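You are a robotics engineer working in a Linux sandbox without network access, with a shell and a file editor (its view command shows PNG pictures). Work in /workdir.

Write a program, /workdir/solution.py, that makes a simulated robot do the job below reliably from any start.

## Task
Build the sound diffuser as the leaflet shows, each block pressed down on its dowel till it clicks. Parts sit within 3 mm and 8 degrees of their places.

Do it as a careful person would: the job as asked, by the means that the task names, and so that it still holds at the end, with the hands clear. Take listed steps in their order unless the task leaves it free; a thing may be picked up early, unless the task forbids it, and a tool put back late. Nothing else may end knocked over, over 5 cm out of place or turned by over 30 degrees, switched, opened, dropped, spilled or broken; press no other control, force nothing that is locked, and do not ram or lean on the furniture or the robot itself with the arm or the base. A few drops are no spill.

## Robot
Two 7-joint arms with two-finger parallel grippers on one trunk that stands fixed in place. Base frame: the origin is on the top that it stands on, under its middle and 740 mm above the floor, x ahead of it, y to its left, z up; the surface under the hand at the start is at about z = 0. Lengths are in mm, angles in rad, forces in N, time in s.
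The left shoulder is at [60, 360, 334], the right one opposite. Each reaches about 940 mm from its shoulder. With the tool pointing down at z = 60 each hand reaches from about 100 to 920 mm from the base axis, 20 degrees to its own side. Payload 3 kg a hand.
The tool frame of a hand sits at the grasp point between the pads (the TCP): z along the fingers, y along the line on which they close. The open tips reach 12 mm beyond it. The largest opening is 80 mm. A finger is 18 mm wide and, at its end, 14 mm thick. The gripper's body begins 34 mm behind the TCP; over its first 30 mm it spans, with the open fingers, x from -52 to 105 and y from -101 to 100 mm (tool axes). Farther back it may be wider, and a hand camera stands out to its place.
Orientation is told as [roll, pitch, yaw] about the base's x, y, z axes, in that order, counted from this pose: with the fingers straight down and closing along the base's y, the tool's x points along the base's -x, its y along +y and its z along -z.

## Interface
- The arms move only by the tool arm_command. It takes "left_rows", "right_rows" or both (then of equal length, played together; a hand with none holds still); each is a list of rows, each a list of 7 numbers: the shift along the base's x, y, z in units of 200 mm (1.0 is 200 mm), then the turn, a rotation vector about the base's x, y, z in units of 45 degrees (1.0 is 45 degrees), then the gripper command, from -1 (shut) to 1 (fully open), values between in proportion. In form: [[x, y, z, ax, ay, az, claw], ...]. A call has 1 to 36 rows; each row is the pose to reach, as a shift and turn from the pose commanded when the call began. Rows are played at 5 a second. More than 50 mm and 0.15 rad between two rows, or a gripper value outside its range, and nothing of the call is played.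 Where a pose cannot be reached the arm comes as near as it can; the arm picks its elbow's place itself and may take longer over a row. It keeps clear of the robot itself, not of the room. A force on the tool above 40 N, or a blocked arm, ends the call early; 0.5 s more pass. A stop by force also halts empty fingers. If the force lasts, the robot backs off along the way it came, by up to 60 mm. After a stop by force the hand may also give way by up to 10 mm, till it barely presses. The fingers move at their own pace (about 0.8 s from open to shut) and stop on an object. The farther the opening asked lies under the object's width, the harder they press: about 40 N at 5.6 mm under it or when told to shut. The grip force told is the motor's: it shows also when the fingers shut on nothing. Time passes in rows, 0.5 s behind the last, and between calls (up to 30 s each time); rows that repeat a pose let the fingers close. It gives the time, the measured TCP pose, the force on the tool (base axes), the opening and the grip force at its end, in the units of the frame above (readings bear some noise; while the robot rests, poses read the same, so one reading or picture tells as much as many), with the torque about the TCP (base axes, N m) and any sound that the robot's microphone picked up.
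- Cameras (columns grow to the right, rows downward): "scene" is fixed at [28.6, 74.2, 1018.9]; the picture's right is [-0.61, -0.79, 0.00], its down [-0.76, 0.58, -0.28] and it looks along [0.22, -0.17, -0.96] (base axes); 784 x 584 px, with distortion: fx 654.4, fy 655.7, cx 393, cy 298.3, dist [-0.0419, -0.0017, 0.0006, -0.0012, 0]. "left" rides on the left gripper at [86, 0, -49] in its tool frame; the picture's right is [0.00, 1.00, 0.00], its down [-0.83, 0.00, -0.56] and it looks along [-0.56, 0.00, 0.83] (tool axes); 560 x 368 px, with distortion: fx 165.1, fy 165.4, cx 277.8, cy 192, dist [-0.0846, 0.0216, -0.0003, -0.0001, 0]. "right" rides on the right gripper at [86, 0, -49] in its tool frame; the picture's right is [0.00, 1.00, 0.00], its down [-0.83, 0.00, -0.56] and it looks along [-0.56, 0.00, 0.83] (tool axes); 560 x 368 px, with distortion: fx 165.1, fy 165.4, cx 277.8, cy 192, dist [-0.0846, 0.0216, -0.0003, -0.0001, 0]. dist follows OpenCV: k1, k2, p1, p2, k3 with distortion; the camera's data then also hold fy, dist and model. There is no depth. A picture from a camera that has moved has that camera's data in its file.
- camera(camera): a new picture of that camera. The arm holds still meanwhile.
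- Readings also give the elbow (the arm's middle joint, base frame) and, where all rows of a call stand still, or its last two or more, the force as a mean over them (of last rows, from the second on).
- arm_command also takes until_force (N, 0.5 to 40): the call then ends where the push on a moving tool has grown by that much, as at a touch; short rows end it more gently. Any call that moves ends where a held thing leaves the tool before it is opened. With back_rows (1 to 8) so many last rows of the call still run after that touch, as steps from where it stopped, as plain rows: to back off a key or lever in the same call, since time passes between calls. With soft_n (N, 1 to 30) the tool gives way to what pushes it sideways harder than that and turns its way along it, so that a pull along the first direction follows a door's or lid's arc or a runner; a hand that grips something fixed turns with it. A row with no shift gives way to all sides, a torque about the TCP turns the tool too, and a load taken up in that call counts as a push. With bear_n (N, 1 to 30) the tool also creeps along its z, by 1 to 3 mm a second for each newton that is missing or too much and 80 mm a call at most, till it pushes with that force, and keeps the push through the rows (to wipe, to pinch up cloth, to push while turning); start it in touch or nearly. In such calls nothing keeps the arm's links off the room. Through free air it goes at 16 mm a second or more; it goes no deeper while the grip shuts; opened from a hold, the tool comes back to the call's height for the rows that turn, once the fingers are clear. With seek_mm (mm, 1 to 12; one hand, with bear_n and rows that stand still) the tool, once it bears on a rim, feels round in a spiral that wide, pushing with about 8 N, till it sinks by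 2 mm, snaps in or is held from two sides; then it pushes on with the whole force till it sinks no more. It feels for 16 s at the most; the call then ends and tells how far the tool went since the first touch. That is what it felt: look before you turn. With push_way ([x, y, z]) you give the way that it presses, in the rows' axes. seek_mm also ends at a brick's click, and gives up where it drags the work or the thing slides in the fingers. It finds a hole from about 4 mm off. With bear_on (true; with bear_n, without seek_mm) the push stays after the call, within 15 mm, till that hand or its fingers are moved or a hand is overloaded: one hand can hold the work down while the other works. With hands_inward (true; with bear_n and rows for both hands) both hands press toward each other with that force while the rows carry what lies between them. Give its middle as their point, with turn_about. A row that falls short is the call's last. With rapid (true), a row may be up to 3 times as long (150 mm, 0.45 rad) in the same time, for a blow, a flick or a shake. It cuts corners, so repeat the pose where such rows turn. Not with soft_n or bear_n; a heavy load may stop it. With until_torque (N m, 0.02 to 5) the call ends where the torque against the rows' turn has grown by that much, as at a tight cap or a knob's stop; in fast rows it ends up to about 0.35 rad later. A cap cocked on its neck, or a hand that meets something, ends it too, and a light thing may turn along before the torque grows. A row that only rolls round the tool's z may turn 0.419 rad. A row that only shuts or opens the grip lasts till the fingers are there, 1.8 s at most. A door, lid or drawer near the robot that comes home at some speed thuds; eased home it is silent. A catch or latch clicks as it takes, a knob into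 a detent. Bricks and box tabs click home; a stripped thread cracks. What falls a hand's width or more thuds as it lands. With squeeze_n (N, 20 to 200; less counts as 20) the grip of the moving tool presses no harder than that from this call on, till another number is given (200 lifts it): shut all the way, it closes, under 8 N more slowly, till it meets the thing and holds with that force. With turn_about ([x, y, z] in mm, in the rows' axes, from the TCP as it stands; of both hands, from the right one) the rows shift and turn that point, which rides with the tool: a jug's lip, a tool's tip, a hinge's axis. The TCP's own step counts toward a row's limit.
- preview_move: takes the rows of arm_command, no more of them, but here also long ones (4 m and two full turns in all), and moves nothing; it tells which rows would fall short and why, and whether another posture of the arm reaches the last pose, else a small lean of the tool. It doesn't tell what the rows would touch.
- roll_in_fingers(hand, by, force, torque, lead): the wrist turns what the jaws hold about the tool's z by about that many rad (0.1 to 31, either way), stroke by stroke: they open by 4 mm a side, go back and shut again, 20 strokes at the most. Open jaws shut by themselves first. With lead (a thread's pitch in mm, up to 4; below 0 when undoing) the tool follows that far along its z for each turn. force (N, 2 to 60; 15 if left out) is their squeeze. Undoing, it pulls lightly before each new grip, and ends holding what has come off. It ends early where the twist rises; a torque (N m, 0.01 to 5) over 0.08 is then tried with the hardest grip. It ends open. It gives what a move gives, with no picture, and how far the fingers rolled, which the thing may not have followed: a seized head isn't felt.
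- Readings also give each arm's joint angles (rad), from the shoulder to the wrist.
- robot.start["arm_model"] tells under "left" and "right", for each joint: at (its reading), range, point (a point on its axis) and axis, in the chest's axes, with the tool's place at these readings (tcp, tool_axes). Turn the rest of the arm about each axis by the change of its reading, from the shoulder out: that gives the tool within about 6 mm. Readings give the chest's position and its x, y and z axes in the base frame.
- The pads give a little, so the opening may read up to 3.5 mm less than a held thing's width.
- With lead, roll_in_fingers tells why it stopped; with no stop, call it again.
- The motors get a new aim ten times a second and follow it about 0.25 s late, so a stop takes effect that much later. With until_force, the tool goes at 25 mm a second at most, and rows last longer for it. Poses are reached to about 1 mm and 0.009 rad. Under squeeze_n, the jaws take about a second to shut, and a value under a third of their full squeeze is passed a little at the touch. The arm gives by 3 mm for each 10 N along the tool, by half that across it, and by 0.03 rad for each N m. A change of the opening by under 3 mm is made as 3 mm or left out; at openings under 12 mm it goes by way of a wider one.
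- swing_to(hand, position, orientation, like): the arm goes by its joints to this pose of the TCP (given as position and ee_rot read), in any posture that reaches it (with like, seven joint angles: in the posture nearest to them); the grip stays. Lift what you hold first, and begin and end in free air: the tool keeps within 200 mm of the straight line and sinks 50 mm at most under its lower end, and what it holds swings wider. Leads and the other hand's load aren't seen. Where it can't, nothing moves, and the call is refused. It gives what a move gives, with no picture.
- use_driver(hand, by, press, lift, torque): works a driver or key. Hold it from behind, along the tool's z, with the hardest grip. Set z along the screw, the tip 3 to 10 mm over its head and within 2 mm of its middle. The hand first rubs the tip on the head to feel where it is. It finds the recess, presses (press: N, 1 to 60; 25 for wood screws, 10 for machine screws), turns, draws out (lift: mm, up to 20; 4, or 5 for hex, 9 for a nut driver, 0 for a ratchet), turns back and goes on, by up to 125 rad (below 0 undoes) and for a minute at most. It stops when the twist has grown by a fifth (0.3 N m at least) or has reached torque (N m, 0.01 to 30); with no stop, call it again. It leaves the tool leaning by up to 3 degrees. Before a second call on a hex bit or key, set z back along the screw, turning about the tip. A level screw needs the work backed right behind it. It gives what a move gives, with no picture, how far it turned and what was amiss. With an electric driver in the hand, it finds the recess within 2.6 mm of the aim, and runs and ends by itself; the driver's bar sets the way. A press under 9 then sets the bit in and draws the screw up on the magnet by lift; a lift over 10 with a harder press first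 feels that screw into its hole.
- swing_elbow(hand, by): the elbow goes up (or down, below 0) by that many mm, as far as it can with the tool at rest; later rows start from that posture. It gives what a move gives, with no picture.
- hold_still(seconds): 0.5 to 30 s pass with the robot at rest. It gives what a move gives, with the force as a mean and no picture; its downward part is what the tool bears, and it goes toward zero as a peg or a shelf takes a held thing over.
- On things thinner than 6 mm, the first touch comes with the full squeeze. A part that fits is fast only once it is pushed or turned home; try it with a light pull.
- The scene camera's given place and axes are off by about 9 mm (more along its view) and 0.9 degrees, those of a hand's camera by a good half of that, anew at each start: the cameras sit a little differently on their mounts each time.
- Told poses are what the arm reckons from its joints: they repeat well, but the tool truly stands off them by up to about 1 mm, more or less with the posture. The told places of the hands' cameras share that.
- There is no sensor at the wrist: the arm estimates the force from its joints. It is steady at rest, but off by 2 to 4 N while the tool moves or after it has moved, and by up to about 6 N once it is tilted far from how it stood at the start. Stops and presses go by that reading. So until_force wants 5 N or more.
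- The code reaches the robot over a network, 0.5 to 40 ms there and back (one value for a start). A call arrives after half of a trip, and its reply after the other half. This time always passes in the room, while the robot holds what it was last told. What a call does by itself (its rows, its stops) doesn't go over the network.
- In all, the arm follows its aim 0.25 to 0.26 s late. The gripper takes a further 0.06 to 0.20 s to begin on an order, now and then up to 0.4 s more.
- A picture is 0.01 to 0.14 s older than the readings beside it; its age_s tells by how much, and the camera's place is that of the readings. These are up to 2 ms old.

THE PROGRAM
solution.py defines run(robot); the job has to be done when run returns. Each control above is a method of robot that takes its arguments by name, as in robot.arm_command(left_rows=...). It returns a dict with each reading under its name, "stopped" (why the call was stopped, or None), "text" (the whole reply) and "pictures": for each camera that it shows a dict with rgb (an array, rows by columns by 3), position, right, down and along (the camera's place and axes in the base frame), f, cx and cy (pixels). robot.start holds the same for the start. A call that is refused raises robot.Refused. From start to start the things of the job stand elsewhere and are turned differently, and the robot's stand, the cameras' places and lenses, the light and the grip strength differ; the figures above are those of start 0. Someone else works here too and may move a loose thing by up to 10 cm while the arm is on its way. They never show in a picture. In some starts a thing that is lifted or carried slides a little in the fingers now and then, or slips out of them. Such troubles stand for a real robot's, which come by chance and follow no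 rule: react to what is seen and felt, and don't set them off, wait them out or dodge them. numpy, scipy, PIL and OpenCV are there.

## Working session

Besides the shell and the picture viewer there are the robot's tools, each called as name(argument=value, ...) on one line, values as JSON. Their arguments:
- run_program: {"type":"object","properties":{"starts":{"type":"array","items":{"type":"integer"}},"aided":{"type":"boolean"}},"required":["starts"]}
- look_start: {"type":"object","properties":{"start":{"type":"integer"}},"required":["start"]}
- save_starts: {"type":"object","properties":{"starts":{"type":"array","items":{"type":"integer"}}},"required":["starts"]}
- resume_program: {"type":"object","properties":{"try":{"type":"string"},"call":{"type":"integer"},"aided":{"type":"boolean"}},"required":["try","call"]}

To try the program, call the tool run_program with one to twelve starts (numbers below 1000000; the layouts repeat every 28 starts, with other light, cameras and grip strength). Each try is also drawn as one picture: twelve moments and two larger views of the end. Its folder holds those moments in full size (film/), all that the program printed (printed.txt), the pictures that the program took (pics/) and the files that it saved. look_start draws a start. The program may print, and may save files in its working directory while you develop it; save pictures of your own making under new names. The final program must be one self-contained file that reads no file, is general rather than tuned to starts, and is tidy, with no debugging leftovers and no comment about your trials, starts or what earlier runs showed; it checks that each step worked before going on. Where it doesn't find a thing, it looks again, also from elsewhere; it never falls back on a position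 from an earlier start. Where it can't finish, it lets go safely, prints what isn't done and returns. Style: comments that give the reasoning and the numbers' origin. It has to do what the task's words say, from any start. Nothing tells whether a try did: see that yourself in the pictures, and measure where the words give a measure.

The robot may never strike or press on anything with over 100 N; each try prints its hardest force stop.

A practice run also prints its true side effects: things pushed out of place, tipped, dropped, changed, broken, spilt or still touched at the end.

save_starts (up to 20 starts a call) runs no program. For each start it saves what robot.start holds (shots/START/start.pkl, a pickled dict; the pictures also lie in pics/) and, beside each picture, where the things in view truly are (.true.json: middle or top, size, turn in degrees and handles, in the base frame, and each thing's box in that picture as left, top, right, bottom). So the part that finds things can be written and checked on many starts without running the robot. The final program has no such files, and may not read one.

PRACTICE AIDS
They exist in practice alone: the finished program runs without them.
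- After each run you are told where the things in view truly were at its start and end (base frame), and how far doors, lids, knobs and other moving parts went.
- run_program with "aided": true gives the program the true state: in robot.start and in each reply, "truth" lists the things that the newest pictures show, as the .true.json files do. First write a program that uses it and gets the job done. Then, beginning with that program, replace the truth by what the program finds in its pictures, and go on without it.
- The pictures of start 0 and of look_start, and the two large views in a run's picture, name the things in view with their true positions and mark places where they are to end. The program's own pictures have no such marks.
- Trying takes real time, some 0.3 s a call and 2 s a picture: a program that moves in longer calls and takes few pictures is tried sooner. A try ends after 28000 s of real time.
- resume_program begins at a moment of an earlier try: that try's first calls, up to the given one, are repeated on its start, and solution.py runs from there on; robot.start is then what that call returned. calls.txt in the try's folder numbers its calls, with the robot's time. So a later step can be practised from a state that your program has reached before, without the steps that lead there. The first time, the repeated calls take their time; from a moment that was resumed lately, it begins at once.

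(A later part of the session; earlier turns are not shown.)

run_program(starts=[0,2,17,5], aided=true)

```text
start 0: the program ran to its end; ended at 731 s after 368 calls; force stops 3, the hardest at 40 N; side effects: none; picture: runs/018_start0/film.png
truly, at the start (base frame, mm): diffuser backboard middle [256.0, -71.0, 17.0], turned -92.0 degrees; pale wooden block middle [137.0, 233.0, 13.0], turned 128.0 degrees; pale wooden block middle [210.0, -250.0, 17.0], turned -87.0 degrees; pale wooden block middle [212.0, 146.0, 17.0], turned -82.0 degrees; pale wooden block middle [210.0, -325.0, 17.0], turned -88.0 degrees; honey wooden block middle [210.0, -400.0, 29.0], turned -89.0 degrees; honey wooden block middle [130.0, 98.0, 19.0], turned -147.0 degrees; honey wooden block middle [285.0, -250.0, 29.0], turned -86.0 degrees; honey wooden block middle [285.0, 270.0, 29.0], turned -92.0 degrees; honey wooden block middle [285.0, 195.0, 29.0], turned -92.0 degrees; red wooden block middle [285.0, -325.0, 42.0], turned -86.0 degrees; red wooden block middle [285.0, 120.0, 42.0], turned -93.0 degrees; red wooden block middle [285.0, -400.0, 42.0], turned -89.0 degrees; red wooden block middle [360.0, -250.0, 42.0], turned -88.0 degrees; dark wooden block middle [360.0, 270.0, 54.0], turned -94.0 degrees; dark wooden block middle [360.0, -325.0, 54.0], turned -87.0 degrees
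truly, at the end (base frame, mm): diffuser backboard middle [257.0, -73.0, 17.0], turned -93.0 degrees; pale wooden block middle [322.0, -76.0, 33.0], turned -3.0 degrees; pale wooden block middle [504.0, -308.0, 13.0], turned -3.0 degrees; pale wooden block middle [248.0, 5.0, 33.0], turned -92.0 degrees; pale wooden block middle [210.0, -325.0, 17.0], turned -88.0 degrees; honey wooden block middle [210.0, -400.0, 29.0], turned -89.0 degrees; honey wooden block middle [130.0, 98.0, 19.0], turned -147.0 degrees; honey wooden block middle [285.0, -250.0, 29.0], turned -86.0 degrees; honey wooden block middle [279.0, 267.0, 29.0], turned -91.0 degrees; honey wooden block middle [280.0, 192.0, 29.0], turned -91.0 degrees; red wooden block middle [285.0, -325.0, 42.0], turned -86.0 degrees; red wooden block middle [282.0, 117.0, 42.0], turned -92.0 degrees; red wooden block middle [285.0, -400.0, 42.0], turned -89.0 degrees; red wooden block middle [355.0, -258.0, 42.0], turned -90.0 degrees; dark wooden block middle [354.0, 269.0, 54.0], turned -93.0 degrees; dark wooden block middle [360.0, -325.0, 54.0], turned -87.0 degrees
a pale block is no longer where it was; looking again
the hand met something on its way down to a pale block; looking again
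a pale block is no longer where it was; looking again
a pale block found no flat place to stand; looking again
a pale block is no longer where it was; looking again
a pale block is no longer where it was; looking again
a pale block is no longer where it was; looking again
a pale block would not go down on its dowel; looking again
a pale block found no flat place to stand; looking again
a pale block found no flat place to stand; looking again
a pale block found no flat place to stand; looking again
a pale block found no flat place to stand; looking again
a pale block found no flat place to stand; looking again
Stopping: the pale blocks could not all be put on.
a pale block found no flat place to stand
a pale block found no flat place to stand
Not done: honey block in row 1, column 1, dark block in row 1, column 2, red block in row 1, column 4, honey block in row 1, column 5, red block in row 2, column 1, honey block in row 2, column 3, dark block in row 2, column 4, pale block in row 2, column 5, red block in row 3, column 2, dark block in row 3, column 3, red block in row 3, column 5, dark block in row 4, column 1, honey block in row 4, column 2, pale block in row 4, column 3, honey block in row 4, column 4, dark block in row 4, column 5

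start 2: the program ran to its end; ended at 1057 s after 616 calls; force stops 4, the hardest at 45 N; side effects: none; picture: runs/018_start2/film.png
truly, at the start (base frame, mm): diffuser backboard middle [247.0, 39.0, 17.0], turned -90.0 degrees; pale wooden block middle [43.0, 223.0, 13.0], turned 171.0 degrees; pale wooden block middle [210.0, -150.0, 17.0], turned -87.0 degrees; pale wooden block middle [220.0, 299.0, 17.0], turned -116.0 degrees; pale wooden block middle [210.0, -225.0, 17.0], turned -88.0 degrees; honey wooden block middle [210.0, -300.0, 29.0], turned -89.0 degrees; honey wooden block middle [210.0, 220.0, 29.0], turned -94.0 degrees; honey wooden block middle [285.0, -150.0, 29.0], turned -86.0 degrees; honey wooden block middle [285.0, 370.0, 29.0], turned -92.0 degrees; honey wooden block middle [285.0, 295.0, 29.0], turned -92.0 degrees; red wooden block middle [285.0, -225.0, 42.0], turned -86.0 degrees; red wooden block middle [285.0, 220.0, 42.0], turned -93.0 degrees; red wooden block middle [285.0, -300.0, 42.0], turned -89.0 degrees; red wooden block middle [360.0, -150.0, 42.0], turned -88.0 degrees; dark wooden block middle [360.0, 370.0, 54.0], turned -94.0 degrees; dark wooden block middle [360.0, -225.0, 54.0], turned -87.0 degrees
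truly, at the end (base frame, mm): diffuser backboard middle [243.0, 20.0, 17.0], turned -88.0 degrees; pale wooden block middle [228.0, 97.0, 33.0], turned -179.0 degrees; pale wooden block middle [273.0, -57.0, 33.0], turned -88.0 degrees; pale wooden block middle [309.0, 22.0, 33.0], turned -178.0 degrees; pale wooden block middle [192.0, 18.0, 33.0], turned -179.0 degrees; honey wooden block middle [193.0, -21.0, 45.0], turned -178.0 degrees; honey wooden block middle [306.0, 100.0, 45.0], turned -88.0 degrees; honey wooden block middle [312.0, -56.0, 45.0], turned 2.0 degrees; honey wooden block middle [191.0, 57.0, 45.0], turned -89.0 degrees; honey wooden block middle [270.0, 21.0, 45.0], turned -88.0 degrees; red wooden block middle [230.0, 58.0, 58.0], turned -88.0 degrees; red wooden block middle [267.0, 99.0, 58.0], turned -178.0 degrees; red wooden block middle [234.0, -59.0, 58.0], turned 2.0 degrees; red wooden block middle [310.0, -17.0, 58.0], turned -88.0 degrees; dark wooden block middle [195.0, -60.0, 70.0], turned -88.0 degrees; dark wooden block middle [271.0, -18.0, 70.0], turned -88.0 degrees
the board is no longer where it was; looking again
a honey block is no longer where it was; looking again
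a honey block is no longer where it was; looking again
Done: every block has clicked onto its dowel.

start 17: the program ran to its end; ended at 1279 s after 706 calls; force stops 1, the hardest at 40 N; side effects: none; picture: runs/018_start17/film.png
truly, at the start (base frame, mm): diffuser backboard middle [267.0, -58.0, 17.0], turned -91.0 degrees; pale wooden block middle [225.0, 175.0, 17.0], turned -180.0 degrees; pale wooden block middle [210.0, -250.0, 17.0], turned -87.0 degrees; pale wooden block middle [130.0, 237.0, 13.0], turned 157.0 degrees; pale wooden block middle [210.0, -325.0, 17.0], turned -88.0 degrees; honey wooden block middle [210.0, -400.0, 29.0], turned -89.0 degrees; honey wooden block middle [117.0, 136.0, 19.0], turned 65.0 degrees; honey wooden block middle [285.0, -250.0, 29.0], turned -86.0 degrees; honey wooden block middle [285.0, 270.0, 29.0], turned -92.0 degrees; honey wooden block middle [285.0, 195.0, 29.0], turned -92.0 degrees; red wooden block middle [285.0, -325.0, 42.0], turned -86.0 degrees; red wooden block middle [285.0, 120.0, 42.0], turned -93.0 degrees; red wooden block middle [285.0, -400.0, 42.0], turned -89.0 degrees; red wooden block middle [360.0, -250.0, 42.0], turned -88.0 degrees; dark wooden block middle [360.0, 270.0, 54.0], turned -94.0 degrees; dark wooden block middle [360.0, -325.0, 54.0], turned -87.0 degrees
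truly, at the end (base frame, mm): diffuser backboard middle [263.0, -45.0, 17.0], turned -90.0 degrees; pale wooden block middle [251.0, 33.0, 33.0], turned -91.0 degrees; pale wooden block middle [290.0, -123.0, 33.0], turned -91.0 degrees; pale wooden block middle [329.0, -45.0, 33.0], turned 90.0 degrees; pale wooden block middle [212.0, -45.0, 33.0], turned -90.0 degrees; honey wooden block middle [290.0, -45.0, 45.0], turned -90.0 degrees; honey wooden block middle [212.0, -84.0, 45.0], turned 0.0 degrees; honey wooden block middle [329.0, -123.0, 45.0], turned -90.0 degrees; honey wooden block middle [329.0, 33.0, 45.0], turned 0.0 degrees; honey wooden block middle [212.0, -6.0, 45.0], turned -90.0 degrees; red wooden block middle [251.0, -6.0, 58.0], turned 90.0 degrees; red wooden block middle [290.0, 33.0, 58.0], turned -90.0 degrees; red wooden block middle [251.0, -123.0, 58.0], turned 0.0 degrees; red wooden block middle [329.0, -84.0, 58.0], turned -90.0 degrees; dark wooden block middle [212.0, 33.0, 70.0], turned -90.0 degrees; dark wooden block middle [290.0, -84.0, 70.0], turned -90.0 degrees
the board is no longer where it was; looking again
a pale block found no flat place to stand; looking again
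a pale block found no flat place to stand; looking again
the right hand stopped on its way (out of reach); looking again
the right hand stopped on its way (out of reach); looking again
a pale block is no longer where it was; looking again
the hand met something on its way down to a honey block; looking again
Done: every block has clicked onto its dowel.

start 5: the program ran to its end; ended at 1340 s after 734 calls; force stops 0; side effects: none; picture: runs/018_start5/film.png
truly, at the start (base frame, mm): diffuser backboard middle [262.0, -62.0, 17.0], turned -90.0 degrees; pale wooden block middle [215.0, 194.0, 17.0], turned 75.0 degrees; pale wooden block middle [210.0, -250.0, 17.0], turned -87.0 degrees; pale wooden block middle [117.0, 190.0, 13.0], turned 117.0 degrees; pale wooden block middle [210.0, -325.0, 17.0], turned -88.0 degrees; honey wooden block middle [210.0, -400.0, 29.0], turned -89.0 degrees; honey wooden block middle [235.0, 104.0, 23.0], turned -6.0 degrees; honey wooden block middle [285.0, -250.0, 29.0], turned -86.0 degrees; honey wooden block middle [291.0, 270.0, 29.0], turned -92.0 degrees; honey wooden block middle [291.0, 195.0, 29.0], turned -92.0 degrees; red wooden block middle [285.0, -325.0, 42.0], turned -86.0 degrees; red wooden block middle [291.0, 120.0, 42.0], turned -94.0 degrees; red wooden block middle [285.0, -400.0, 42.0], turned -89.0 degrees; red wooden block middle [360.0, -250.0, 42.0], turned -88.0 degrees; dark wooden block middle [366.0, 270.0, 54.0], turned -94.0 degrees; dark wooden block middle [360.0, -325.0, 54.0], turned -87.0 degrees
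truly, at the end (base frame, mm): diffuser backboard middle [257.0, -60.0, 17.0], turned -90.0 degrees; pale wooden block middle [244.0, 18.0, 33.0], turned 1.0 degrees; pale wooden block middle [284.0, -138.0, 33.0], turned -89.0 degrees; pale wooden block middle [206.0, -61.0, 33.0], turned 90.0 degrees; pale wooden block middle [323.0, -60.0, 33.0], turned -90.0 degrees; honey wooden block middle [284.0, -60.0, 45.0], turned -179.0 degrees; honey wooden block middle [206.0, -100.0, 45.0], turned 1.0 degrees; honey wooden block middle [323.0, -138.0, 45.0], turned -89.0 degrees; honey wooden block middle [322.0, 18.0, 45.0], turned -89.0 degrees; honey wooden block middle [205.0, -22.0, 45.0], turned -90.0 degrees; red wooden block middle [244.0, -21.0, 58.0], turned 1.0 degrees; red wooden block middle [283.0, 18.0, 58.0], turned -90.0 degrees; red wooden block middle [245.0, -138.0, 58.0], turned -89.0 degrees; red wooden block middle [323.0, -99.0, 58.0], turned -90.0 degrees; dark wooden block middle [205.0, 17.0, 70.0], turned -89.0 degrees; dark wooden block middle [284.0, -99.0, 70.0], turned -89.0 degrees
a red block moved between the fingers; looking again
a pale block is no longer where it was; looking again
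a red block is no longer where it was; looking again
Done: every block has clicked onto its dowel.
```

```bash
cd /workdir/runs; grep -h BIAS 018_start*/trace.txt | awk '{$1="";print}' | sort | cut -c1-110; for s in 0; do grep -E "MOVE|TROUBLE|STOCK|PREVIEW" 018_start$s/trace.txt | cut -c1-200; done
```

```text
 left dark tilt -0.00 kin [-0.97 -0.2 -0.39] pic [-0.6 -0.08 -0.01] 0.47
 left dark tilt -0.00 kin [-1.05 -0.32 -0.33] pic [-1.28 -0.24 -0.46] 0.24
 left dark tilt -0.00 kin [-1.09 -0.06 -0.27] pic [-0.78 0.24 -0.02] 0.33
 left dark tilt -0.00 kin [-1.11 -0.15 1.34] pic [-1.33 -0.03 0.41] 0.33
 left dark tilt -0.00 kin [-1.26 0.22 1.01] pic [-1.34 0.42 0.98] 0.23
 left dark tilt -0.00 kin [-1.37 -0.13 -0.56] pic [-1.12 -0.27 -0.49] 0.30
 left dark tilt -0.01 kin [-0.57 0.05 -0.59] pic [-0.56 0.17 -0.57] 0.46
 left dark tilt -0.01 kin [-1.14 0.64 0.18] pic [-0.96 0.36 0.08] 0.45
 left dark tilt -0.01 kin [-2.13 -0.4 1.2 ] pic [-2.01 -0.27 -0.24] 0.62
 left dark tilt -0.26 kin [-0.14 0.13 0.39] pic [-0.07 0.37 0.23] 0.15
 left dark tilt -0.27 kin [-1.21 -0.41 0.87] pic [-1.35 -0.62 0.69] 0.38
 left dark tilt 0.00 kin [-1.24 -0.25 1.24] pic [-1.21 -0.12 0.91] 0.35
 left dark tilt 0.00 kin [-1.39 -0.22 0.27] pic [-1.12 0.11 0.34] 0.72
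 left dark tilt 0.26 kin [-0.54 -0.43 0.33] pic [-0.77 -0.38 0.48] 0.75
 left dark tilt 0.26 kin [-0.92 0.05 -0.02] pic [-0.65 0.14 0.33] 0.63
 left honey tilt -0.00 kin [ 0.57 0.58 -0.12] pic [ 0.41 0.63 -0.45] 0.81
 left honey tilt -0.01 kin [ 0.91 0.56 -0.57] pic [ 0.69 0.42 -0.87] 0.87
 left honey tilt -0.26 kin [-0.56 -0.26 -0.71] pic [-0.43 -0.21 -1.03] 0.62
 left honey tilt 0.00 kin [ 0.17 0.1 -0.96] pic [-0.34 -0.11 -1.14] 0.78
 left honey tilt 0.00 kin [-0.34 0.02 -0.17] pic [-0.73 -0.03 -0.03] 0.79
 left pale tilt -0.00 kin [-1.04 0.42 0.54] pic [-1.05 0.34 0.08] 0.73
 left pale tilt -0.01 kin [0.44 0.7 0.78] pic [ 0.05 0.6 -0.08] 0.77
 left pale tilt -0.01 kin [0.54 0.18 1.44] pic [0.69 0.19 1.27] 0.33
 left pale tilt -0.26 kin [ 0.62 0.53 -0.56] pic [ 0.42 0.71 -0.95] 0.60
 left pale tilt -0.26 kin [-0.87 -0.5 -0.6 ] pic [-0.64 -0.56 -1.09] 0.59
 left pale tilt 0.00 kin [-1.78 0.28 -0.48] pic [-1.68 0.34 -0.53] 0.79
 left red tilt -0.00 kin [-0.97 0.62 -0.17] pic [-0.88 0.13 -0.28] 0.61
 left red tilt -0.00 kin [-1.08 -0.05 -0.42] pic [-0.99 -0.2 0.03] 0.59
 left red tilt -0.00 kin [-1.35 -0.29 0.18] pic [-1.39 -0.19 -0.14] 0.54
 left red tilt -0.01 kin [ 0.03 0.02 -0.19] pic [ 0.23 0.08 -0.32] 0.68
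 left red tilt -0.01 kin [-1.17 -0.62 -0.31] pic [-0.91 -0.29 -0.17] 0.51
 left red tilt 0.00 kin [-0.88 -0.32 -0.38] pic [-0.69 -0.2 -0.28] 0.61
 right honey tilt -0.00 kin [ 0.01 -0.51 -0.35] pic [-0.18 -0.6 -0.32] 0.73
 right honey tilt -0.00 kin [ 0.19 -0.03 -0.13] pic [ 0.06 0.09 -0.35] 0.50
 right honey tilt -0.00 kin [-0.69 -0.4 -0.29] pic [-0.58 0.1 -0.38] 0.60
 right honey tilt -0.00 kin [-0.85 0.08 -0.43] pic [-0.79 0.02 -0.13] 0.81
 right honey tilt -0.01 kin [-0.83 0.36 0.53] pic [-0.89 0.29 -0.17] 0.88
 right honey tilt -0.05 kin [ 0.42 -0.06 -0.1 ] pic [ 0.33 0.49 -0.32] 0.73
 right honey tilt 0.00 kin [-0.78 -0.66 -0.26] pic [-0.83 -0.63 -0.31] 0.58
 right honey tilt 0.25 kin [-0.62 0.16 0.43] pic [-0.54 -0.08 0.12] 0.72
 right honey tilt 0.26 kin [-0.45 -0.64 1.02] pic [-0.55 -0.44 0.45] 0.86
 right honey tilt 0.26 kin [-0.76 0.11 1.27] pic [-0.77 0.03 0.7 ] 0.85
 right pale tilt -0.00 kin [-0.97 -0.46 -0.14] pic [-0.94 -0.64 -0.23] 0.72
 right pale tilt -0.00 kin [-1.07 -0.47 0.37] pic [-1.25 -0.54 0.39] 0.60
 right pale tilt -0.01 kin [-1.62 -0.29 -0.11] pic [-1.49 -0.72 -0.17] 0.61
 right pale tilt -0.02 kin [-0.39 -0.72 0.7 ] pic [-0.27 -0.76 0.18] 0.56
 right pale tilt -0.37 kin [ 0.68 -0.25 -11.02] pic [ 0.68 -0.26 -11.03] 0.49
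 right pale tilt 0.00 kin [-0.17 -0.65 -0.4 ] pic [-0.3 -0.76 -0.52] 0.50
 right pale tilt 0.00 kin [-1.19 -0.19 1.74] pic [-1.58 -0.35 0.73] 0.45
 right pale tilt 0.27 kin [ 0.3 -0.15 0.95] pic [ 0.4 -0.15 0.62] 0.82
 right red tilt -0.00 kin [ 0.07 0.01 -0.44] pic [-0.14 0.01 -0.56] 0.43
 right red tilt -0.00 kin [-0.62 -0.12 -0.74] pic [-0.48 0.08 -0.98] 0.40
 right red tilt -0.00 kin [-0.86 -0.49 -0.04] pic [-0.84 0.01 -0.35] 0.40
 right red tilt -0.00 kin [-1.18 0.2 0.02] pic [-0.91 -0.01 0.07] 0.45
 right red tilt -0.01 kin [-0.94 -0.21 -0.7 ] pic [-0.68 -0.18 -0.75] 0.80
 right red tilt 0.03 kin [-0.22 -0.2 0.44] pic [-0.28 0.18 0.18] 0.39
STOCK True 14 17s d(361,195,51)0.57/3.7 d(361,269,52)0.57/3.2 d(360,118,53)0.54/6.3 d(360,-325,52)0.47/2.9 d(360,-401,52)0.45/2.0 r(285,119,40)0.64/7.7 r(286,-326,41)0.54/4.1 r(359,-250,40)0.50/4.8 r(
MOVE left pale [ 211.25 -250.96   16.92] [ 211.25 -250.96   29.32   -3.12    0.     -0.  ] 54.0 -> 9 [ 279.41 -150.25   44.9    -3.18    0.     -0.  ] cost 4.1 cpu 36
TROUBLE a pale block is no longer where it was
STOCK True 4 7s d(362,-325,51)0.62/2.9 d(360,193,53)0.58/2.8 d(363,-399,51)0.51/2.6 d(361,120,54)0.51/3.7 d(271,468,20)L0.47/0.2 r(287,123,44)0.77/1.1 r(287,-327,42)0.59/3.2 r(363,-252,40)0.49/1.5 r(2
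MOVE left pale [ 212.41 -251.4    15.46] [ 221.4  -251.02   27.86    0.04    0.     -0.  ] 54.0 -> 9 [ 280.86 -157.1    44.9    -1.61    0.      0.  ] cost 6.2 cpu 46
TROUBLE the hand met something on its way down to a pale block
STOCK True 4 9s d(361,194,53)0.62/3.3 d(363,-329,53)0.59/0.8 d(361,120,54)0.52/3.7 d(271,468,20)L0.48/0.4 d(363,-398,51)0.47/2.6 r(286,123,44)0.75/2.3 r(287,-327,41)0.57/3.2 r(363,-251,39)0.49/3.0 r(2
MOVE right pale [139.29 235.7   15.98] [139.75 235.1   28.28   2.22  -0.    -0.26] 54.0 -> 10 [248.67   8.55  44.8    1.53   0.    -0.26] cost 5.4 cpu 58
TROUBLE a pale block is no longer where it was
STOCK True 4 8s d(360,-401,53)0.73/1.2 d(359,-326,53)0.73/1.3 d(360,118,53)0.71/4.5 d(361,269,51)0.66/1.5 d(360,194,52)0.60/4.0 r(284,-326,40)0.80/3.1 r(359,-250,41)0.74/1.2 r(285,119,41)0.71/2.6 r(28
MOVE left pale [137.76 231.91  12.38] [139.02 230.29  23.93  -0.91   0.     0.79] 54.0 -> None [ 546.22 -366.97   24.05   -3.67    0.      0.79] cost 12.7 cpu 71
TROUBLE a pale block found no flat place to stand
STOCK True 3 7s d(359,203,52)0.69/0.5 d(362,-326,51)0.60/2.2 d(360,124,53)0.56/1.1 d(358,282,52)0.54/0.3 d(271,430,21)L0.51/0.2 r(283,123,39)0.73/0.6 r(287,-327,41)0.56/3.2 r(357,-258,39)0.53/1.5 r(28
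MOVE right pale [ 547.15 -359.71   14.01] [ 547.15 -359.71   26.41    0.56    0.     -0.  ] 54.0 -> 2 [322.91 -71.58  44.9    1.53   0.     0.  ] cost 4.0 cpu 82
TROUBLE a pale block is no longer where it was
STOCK True 4 8s d(359,-325,53)0.69/3.3 d(359,-401,53)0.69/1.2 d(354,268,51)0.67/1.1 d(357,117,53)0.67/2.6 d(356,193,52)0.64/2.0 r(284,-325,41)0.78/3.1 r(354,-258,42)0.72/2.7 r(282,116,41)0.70/2.6 r(28
MOVE right pale [ 548.32 -371.82   14.32] [ 548.32 -371.82   26.72    0.54    0.     -0.  ] 54.0 -> 2 [321.75 -74.42  44.9    1.53   0.     0.  ] cost 3.9 cpu 93
MOVE right pale [208.56 141.44  16.22] [207.81 141.33  28.52   3.29  -0.     0.26] 54.0 -> 10 [245.82   6.54  44.8    3.1    0.     0.26] cost 5.6 cpu 96
MOVE left pale [ 209.52 -251.1    16.31] [ 209.49 -250.35   28.61   -1.53    0.     -0.26] 46.0 -> 9 [ 279.1  -152.43   44.8    -1.62    0.     -0.26] cost 10.7 cpu 98
TROUBLE a pale block is no longer where it was
STOCK True 4 8s d(356,193,53)0.57/3.3 d(358,121,56)0.56/1.7 d(363,-331,52)0.55/0.9 d(355,268,52)0.53/2.5 d(363,-400,51)0.49/0.6 r(283,120,44)0.75/1.1 r(287,-327,42)0.58/1.2 r(357,-258,39)0.54/1.5 r(28
MOVE left pale [ 212.64 -251.62   15.86] [ 213.39 -251.58   28.16    0.06    0.      0.26] 54.0 -> 9 [ 281.48 -151.97   44.8    -1.61    0.      0.26] cost 10.4 cpu 107
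TROUBLE a pale block is no longer where it was
STOCK True 4 8s d(362,-326,51)0.59/0.9 d(356,192,53)0.54/3.3 d(358,120,55)0.53/3.4 d(363,-399,51)0.50/1.2 d(355,268,52)0.49/3.4 r(284,120,44)0.75/2.3 r(288,-327,41)0.62/2.5 r(358,-258,39)0.55/3.0 r(28
MOVE left pale [ 212.44 -251.65   15.47] [ 212.39 -250.9    27.77   -4.65   -0.      0.26] 46.0 -> 9 [ 280.57 -150.8    44.8    -3.19    0.      0.26] cost 12.0 cpu 117
TROUBLE a pale block would not go down on its dowel
TROUBLE a pale block found no flat place to stand
TROUBLE a pale block found no flat place to stand
TROUBLE a pale block found no flat place to stand
TROUBLE a pale block found no flat place to stand
TROUBLE a pale block found no flat place to stand
TROUBLE the pale blocks could not all be put on
TROUBLE a pale block found no flat place to stand
TROUBLE a pale block found no flat place to stand
```

View /workdir/runs/018_start17/film.png

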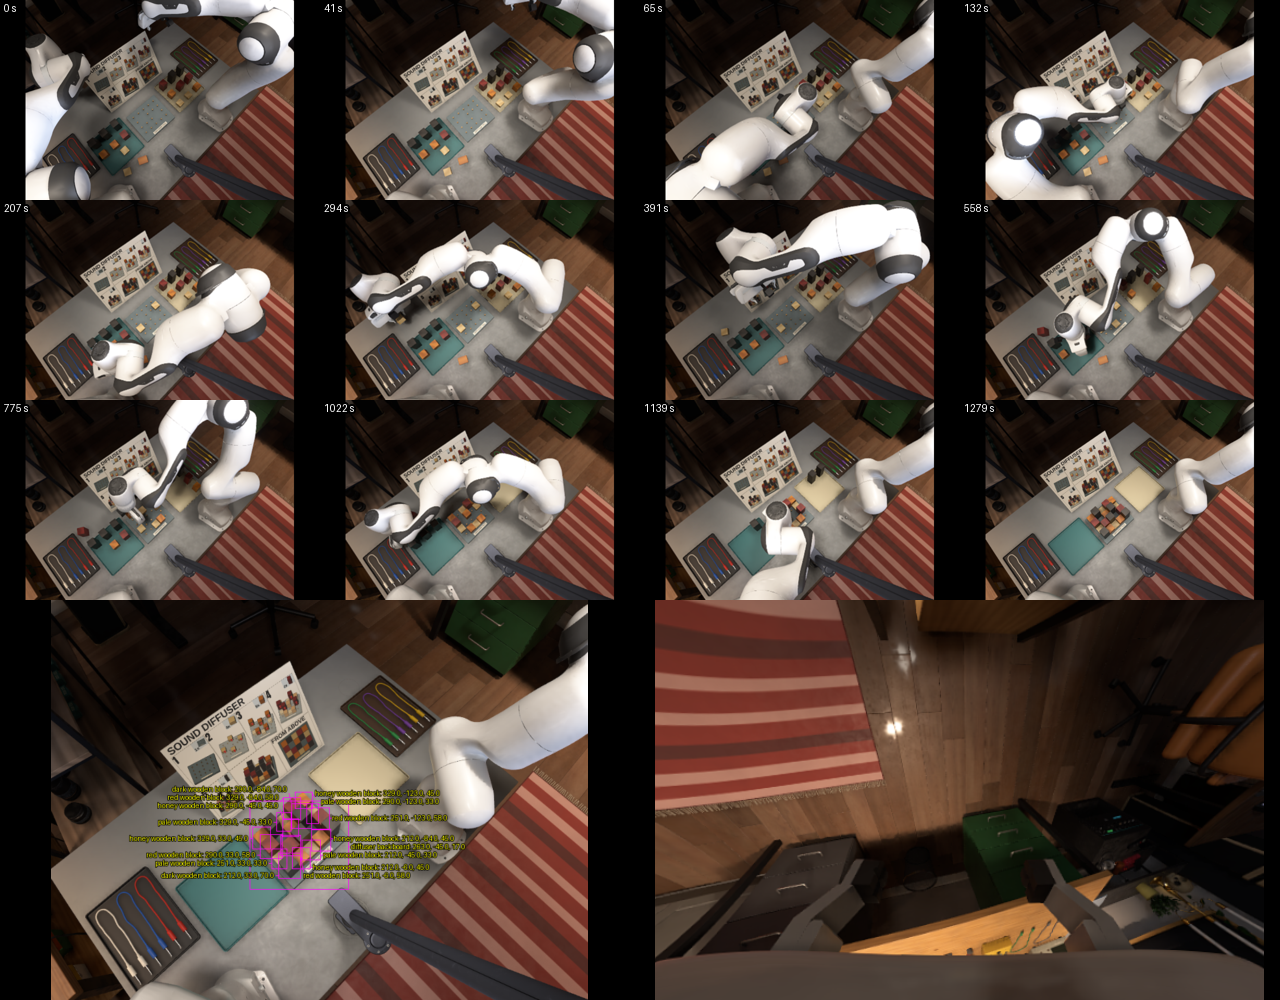

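```bash
cd /workdir; ls; ls runs | tail -20; wc -l src/*.py; cat src/mk.sh
```

```text
data
dev
pics
runs
shots
solution.py
src
start0
tmp
010_start13
010_start16
010_start17
010_start19
010_start21
010_start23
010_start24
010_start26
010_start27
011_start0
012_start0
013_start0
014_start0
015_start0
016_start0
017_start0
018_start0
018_start17
018_start2
018_start5
  179 src/a_geometry.py
  459 src/b_vision.py
  131 src/c_arm.py
  242 src/d_plan.py
   69 src/debug.py
  427 src/e_job.py
    6 src/sub.py
 1513 total
#!/bin/sh
cd /workdir/src
cat a_geometry.py b_vision.py c_arm.py d_plan.py e_job.py > ../dev/main.py
if [ "$1" = final ]; then cp ../dev/main.py ../solution.py; else cat ../dev/main.py debug.py > ../solution.py; fi
python -m pyflakes ../dev/main.py 2>/dev/null
python -c "import ast;ast.parse(open('/workdir/solution.py').read())"
```

```bash
cd /workdir/src; cat a_geometry.py; cat c_arm.py
```

```text
"""Build the sound diffuser: press every block down on its dowel, as the leaflet shows.

The hand cameras survey the bench, calibrate themselves on the backboard, read the leaflet's plan and
list the blocks. Then the blocks go on in the leaflet's steps, one move at a time. Each move is planned
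anew from the list: straight onto a dowel where a hand can do that, otherwise to a free spot first (to
stand a block up, to take it better, or to get it out of the way). Whatever doesn't go as planned ends
in a new survey and a new plan.

Lengths are in mm and angles in rad, in the base frame. A pose is [x, y, z, yaw, roll, tilt].
"""
import itertools
from dataclasses import dataclass, field

import cv2
import numpy as np
from scipy.spatial.transform import Rotation

# The kit's dimensions. The leaflet's steps go from the lowest kind of block to the tallest, which is
# also the only order that leaves room for the fingers: the blocks stand just 1 mm apart.
HEIGHT = {'pale': 25.0, 'honey': 50.0, 'red': 75.0, 'dark': 100.0}
SIDE = 38.0
PITCH = 39.0
BOARD_SIZE = (195.0, 220.0)
BOARD_TOP = 20.0
DOWEL_TOP = 33.0
DOWEL_RADIUS = 3.0
# The board's frame has its origin in the middle and x pointing away from the label, which pushes the
# grid 7 mm off centre. Cells are counted as the leaflet draws them: row by row, from the far left.
CELLS = np.array([[7 + (1.5 - row) * PITCH, (2 - column) * PITCH, 0] for row in range(4) for column in range(5)])

DOWN = np.diag([-1.0, 1.0, -1.0])       # the tool's axes when all its angles are zero
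UP = np.array([0, 0, 1.0, 0, 0, 0])     # one millimetre upward, as a change of pose
PADS = 2.9                              # the pads' middle lies this far beyond the TCP
CAMERA = np.array([86.0, 0, -49.0])     # the hand camera's place in the tool frame
CEILING = BOARD_TOP + HEIGHT['dark'] + 15   # hand and load travel above the tallest block on the board
BENCH = (-40, 560, -560, 590)           # x and y range that is searched: all that the arms can work on


class Trouble(Exception):
    """A step didn't work; the program lets go safely, looks again and plans anew."""


# ---------------------------------------------------------------------------------------- geometry

def wrap(angle, period=2 * np.pi):
    return (angle + period / 2) % period - period / 2


def unit(vector):
    return vector / (np.linalg.norm(vector, axis=-1, keepdims=True) + 1e-12)


def ramp(value, none, full):
    return np.clip((value - none) / (full - none), 0, 1)


def turn(yaw, roll=0.0, tilt=0.0):
    """In this order the tilt is about the line on which the fingers close, and leaves that line alone."""
    return Rotation.from_euler('ZXY', np.stack(np.broadcast_arrays(yaw, roll, tilt), -1)).as_matrix()


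def tool_axes(pose):
    return turn(*pose[..., 3:].T) @ DOWN


def grid(x0, x1, y0, y1, z, step):
    x, y = np.meshgrid(np.arange(x0, x1, step), np.arange(y0, y1, step), indexing='ij')
    return np.stack([x, y, np.full(x.shape, z)], -1).astype(float)


def spaced(waypoints, step, angle):
    """The poses along straight legs through the waypoints, without the first one."""
    poses = []
    for a, b in zip(waypoints, waypoints[1:]):
        count = max(1, np.linalg.norm(b[:3] - a[:3]) / step, np.linalg.norm(b[3:] - a[3:]) / angle)
        poses.extend(np.linspace(a, b, int(np.ceil(count)) + 1)[1:])
    return np.array(poses)


class Box:
    """A cuboid, or a whole array of them; the columns of axes are its directions."""

    def __init__(self, centre, size, axes=np.eye(3)):
        self.centre, self.half, self.axes = np.array(centre, float), np.array(size, float) / 2, np.array(axes, float)

    def carried(self, origin, axes):
        """This box, given in a frame that has that origin and those axes."""
        return Box(origin + axes @ self.centre, 2 * self.half, axes @ self.axes)

    @property
    def bottom(self):
        return self.centre[..., 2] - (np.abs(self.axes[..., 2, :]) * self.half).sum(-1)

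    @property
    def top(self):
        return 2 * self.centre[..., 2] - self.bottom

    def distance(self, points):
        local = ((points - self.centre)[..., None, :] @ self.axes)[..., 0, :]
        return np.linalg.norm(np.maximum(np.abs(local) - self.half, 0), axis=-1)

    def gaps(self, boxes):
        """How far each of an array of boxes is from this one, by the separating axis test."""
        offset, axes = (boxes.centre - self.centre) @ self.axes, self.axes.T @ boxes.axes
        half = np.broadcast_to(boxes.half, offset.shape)
        gap = (np.abs(offset) - self.half - (np.abs(axes) * half[..., None, :]).sum(-1)).max(-1)
        close = gap < 20    # beyond that the box's own three axes tell enough
        own = axes[close].transpose(0, 2, 1)
        ways = unit(np.concatenate([own, np.cross(np.eye(3)[:, None], own[:, None]).reshape(-1, 9, 3)], 1))
        apart = np.abs(ways @ offset[close][..., None]) - np.abs(ways @ axes[close]) @ half[close][..., None]
        apart = np.where(np.abs(ways).max(-1) > 0.5, apart[..., 0] - np.abs(ways) @ self.half, -np.inf)
        gap[close] = np.maximum(gap[close], apart.max(-1))
        return gap

    def gap(self, box):
        return self.gaps(Box([box.centre], 2 * box.half, [box.axes]))[0]

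    def hides(self, eye, points, grow=-0.3):
        """Which points lie behind the box; it is shrunk a little so that its own near edges show."""
        start, ray = (eye - self.centre) @ self.axes, (points - eye) @ self.axes + 1e-9
        a, b = (-self.half - grow - start) / ray, (self.half + grow - start) / ray
        enter, leave = np.minimum(a, b).max(-1), np.maximum(a, b).min(-1)
        return (enter < leave) & (enter < 1) & (leave > 0)

    def edges(self, step=4.0):
        """Points along the edges, and the edges' directions there."""
        points, ways = [], []
        for k in np.flatnonzero(self.half):
            along = np.linspace(-1, 1, max(2, int(2 * self.half[k] / step)) + 2)[1:-1]
            for a, b in itertools.product(*[(1, -1) if self.half[(k + n) % 3] else (0,) for n in (1, 2)]):
                local = np.roll(np.stack(np.broadcast_arrays(along, a, b), 1), k, 1)
                points.append(self.centre + (local * self.half) @ self.axes.T)
                ways.append(np.tile(self.axes[:, k], (len(along), 1)))
        return np.vstack(points), np.vstack(ways)


class Block(Box):
    """Its z axis runs from the end with the hole to the top."""

    def __init__(self, kind, centre, axes, score=0.0, sure=0.0):
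        super().__init__(centre, [SIDE, SIDE, HEIGHT[kind]], axes)
        self.kind = kind
        self.score = score  # how well the pictures bear it out, 0 to 1
        self.sure = sure    # the evidence that the hole is at the end where the axes put it; 1 is one clear look

    def carried(self, origin, axes):
        return Block(self.kind, origin + axes @ self.centre, axes @ self.axes, self.score, self.sure)

    def held_at(self, pose):
        """The block in the frame of a tool at that pose."""
        axes = tool_axes(pose).T
        return self.carried(-axes @ pose[:3], axes)

    def lid(self):
        """The face that is uppermost."""
        k = np.abs(self.axes[2]).argmax()
        centre = self.centre + self.axes[:, k] * np.sign(self.axes[2, k]) * self.half[k]
        return Box(centre, 2 * self.half * (np.arange(3) != k), self.axes)


def gripper(opening):
    """The fingers' tips and roots, and the gripper's body, in the tool frame (the hand's outline)."""
    fingers = [box for side in (1, -1) for box in (Box([0, side * (opening / 2 + 7), 0], [18, 14, 24]),
                                                   Box([0, side * (opening / 2 + 15), -23], [22, 26, 22]))]
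    return fingers + [Box([0, 0, -69], [45, 200, 69])]


# What else rides on the tool: the wide back of the body, the camera's bracket, stick and housing, the wrist.
FITTINGS = [Box([0, 0, -90], [64, 190, 24]), Box([-26, 0, -60], [54, 36, 30]), Box([50, 0, -75], [50, 30, 28]),
            Box([88, 0, -66], [36, 34, 34]), Box([0, 0, -180], [100, 100, 160])]


def placed(parts, poses):
    """The parts of a hand at each of the poses, as one array of boxes (poses by parts)."""
    axes = tool_axes(poses)
    centres = poses[:, None, :3] + np.array([p.centre for p in parts]) @ axes.transpose(0, 2, 1)
    return Box(centres, [2 * p.half for p in parts], axes[:, None] @ np.array([p.axes for p in parts]))


# ---------------------------------------------------------------------------------------- arms

class Arm:
    """One arm: its moves in terms of poses, its camera, and what it can reach."""

    def __init__(self, robot, name):
        self.robot, self.name, self.side = robot, name, 1 if name == 'left' else -1
        self.reply, self.calibration = robot.start, Calibration()
        model = robot.start['arm_model'][name]
        chest, chest_axes = np.array(robot.start['chest position']), np.array(robot.start['chest axes']).T
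        self.model_angles, self.limits = np.array(model['at']), np.array(model['range']).T
        self.pivots = np.array(model['point']) @ chest_axes.T + chest
        self.hinges = unit(np.array(model['axis']) @ chest_axes.T)
        self.tcp, self.tool = chest_axes @ model['tcp'] + chest, chest_axes @ np.array(model['tool_axes']).T
        self.shoulder = self.pivots[0]
        self.pose = np.zeros(6)     # the pose last commanded
        self.pose = self.measured()
        self.opening = 80.0         # the opening last commanded; 0 while the fingers hold a block
        self.clicked = False        # whether a click was heard since this was last reset
        self.facing = None          # while the arm is parked, the bearing of the work that it is parked for

    def read(self, key):
        return np.array(self.reply[f'{self.name}_{key}'], float)

    def measured(self):
        angles = Rotation.from_euler('xyz', self.read('ee_rot')).as_euler('ZXY')
        return np.r_[self.read('position'), self.pose[3:] + wrap(angles - self.pose[3:])]

    def rows(self, poses):
        turns = Rotation.from_matrix(tool_axes(poses) @ tool_axes(self.pose).T).as_rotvec()
        # Beyond half a turn the shortest rotation vector jumps to the other side; keep it with the yaw instead.
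        past = (turns[:, 2] * (poses[:, 3] - self.pose[3]) < 0) & (np.abs(poses[:, 3] - self.pose[3]) > 2)
        turns[past] -= 2 * np.pi * unit(turns[past])
        rows = np.c_[(poses[:, :3] - self.pose[:3]) / 200, turns / (np.pi / 4), np.full(len(poses), self.opening / 40 - 1)]
        return {f'{self.name}_rows': rows.tolist()}

    def play(self, poses, **options):
        """One call of arm_command; returns whether it ran to its end."""
        self.reply = self.robot.arm_command(**self.rows(poses), **options)
        self.clicked |= any(line.startswith('heard') and 'snap' in line for line in self.reply['text'].splitlines())
        stopped, at = self.reply['stopped'], self.measured()
        if not stopped and 'out of reach' not in self.reply['text'] and 'bear_n' not in options:
            self.pose = poses[-1]
            return True
        if stopped and "row's line" in stopped:     # the robot's aim stays on the path, level with the tool
            path = spaced([self.pose, *poses], 0.1, 0.002)
            at = path[np.linalg.norm((path - at) * [1, 1, 1, 100, 100, 100], axis=1).argmin()]
        self.pose = at
        return False

    def move(self, *waypoints, step=40.0, **options):
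        """Go through the waypoints; each is repeated once, since the arm lags a row behind and would cut corners."""
        path = [self.pose] + [pose for pose in waypoints for _ in range(2)]
        poses = spaced(path[:-1], step, 0.13)
        return all(self.play(poses[first:first + 36], **options) for first in range(0, len(poses), 36))

    def travel(self, *waypoints):
        """A move through free air, which nothing should stop."""
        if not self.move(*waypoints):
            raise Trouble(f'the {self.name} hand stopped on its way ({self.reply["stopped"] or "out of reach"})')

    def rise(self, height):
        """Straight up to that height of the TCP; going up from anywhere is safe, as nothing overhangs."""
        if height > self.pose[2]:
            self.travel(self.pose + UP * (height - self.pose[2]))

    def set_opening(self, opening):
        self.opening = opening
        self.play(self.pose[None])

    def swing(self, angles):
        """Go by the joints to about these angles."""
        tcp, axes, _, _ = self.chain(angles[None])
        orientation = Rotation.from_matrix(axes[0] @ DOWN).as_euler('xyz')
        self.reply = self.robot.swing_to(hand=self.name, position=tcp[0].tolist(), orientation=orientation.tolist(),
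                                         like=angles.tolist())
        self.pose = self.unwound(self.measured())
        if self.reply['stopped']:
            raise Trouble(f'the {self.name} arm stopped in its swing ({self.reply["stopped"]})')

    def can_follow(self, waypoints):
        """The robot's own word on a path, asked for in coarse rows so that it fits into one call."""
        poses = spaced([self.pose, *waypoints], 200, 0.8)[:36]
        return self.robot.preview_move(**self.rows(poses))['text'].startswith('every row is in reach')

    def look(self):
        picture = self.robot.camera(camera=self.name)['pictures'][self.name]
        pose = self.measured()
        hand = [part.carried(pose[:3], tool_axes(pose)) for part in gripper(self.read('gripper_width'))]
        return View(picture, self.calibration, hand)

    def chain(self, angles):
        """The tool's places and axes, and the joints' pivots and hinges, for an array of joint angles."""
        axes, origin, pivots, hinges = np.eye(3)[None], np.zeros((len(angles), 3)), [], []
        for pivot, hinge, change in zip(self.pivots, self.hinges, (angles - self.model_angles).T[..., None, None]):
            pivots.append(axes @ pivot + origin)
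            hinges.append(np.broadcast_to(axes @ hinge, origin.shape))
            cross = np.cross(np.eye(3), hinge)
            axes = axes @ (np.eye(3) + np.sin(change) * cross + (1 - np.cos(change)) * cross @ cross)
            origin = pivots[-1] - axes @ pivot
        return axes @ self.tcp + origin, axes @ self.tool, np.stack(pivots, 1), np.stack(hinges, 1)

    def bearing(self, poses):
        return np.arctan2(poses[..., 1] - self.shoulder[1], poses[..., 0] - self.shoulder[0])

    def twist(self, poses):
        """How far the last joint is from the middle of its range, roughly, at these poses."""
        return poses[..., 3] - self.bearing(poses) - self.side * self.limits[:, 6].mean()

    def unwound(self, poses):
        """The same poses with the yaw counted the way that the last joint can turn."""
        poses = np.array(poses, float)
        poses[..., 3] += wrap(self.twist(poses)) - self.twist(poses)
        return poses

    def solve(self, poses):
        """Which poses the arm reaches in its usual posture (elbow up, third joint at rest), and how."""
        wanted, bearing = tool_axes(poses), self.bearing(poses)
        angles = np.stack(np.broadcast_arrays(-self.side * bearing, 0.3, 0, 2.2, 0, 0.7,
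                                              self.side * (poses[:, 3] - bearing)), 1)
        for _ in range(20):     # damped least squares, with 300 mm weighing as much as one radian
            tcp, axes, pivots, hinges = self.chain(angles)
            miss = np.c_[(poses[:, :3] - tcp) / 300, Rotation.from_matrix(wanted @ axes.transpose(0, 2, 1)).as_rotvec()]
            slopes = np.concatenate([np.cross(hinges, tcp[:, None] - pivots) / 300, hinges], 2)
            slopes[:, 2] = 0
            step = slopes @ np.linalg.solve(slopes.transpose(0, 2, 1) @ slopes + 2e-3 * np.eye(6), miss[..., None])
            step = step[..., 0] / np.maximum(1, np.abs(step).max(1) / 0.4)
            angles = np.clip(angles + step, self.limits[0] + 0.04, self.limits[1] - 0.04)
        return np.linalg.norm(miss, axis=1) < 4e-3, angles, pivots[:, 4]
```

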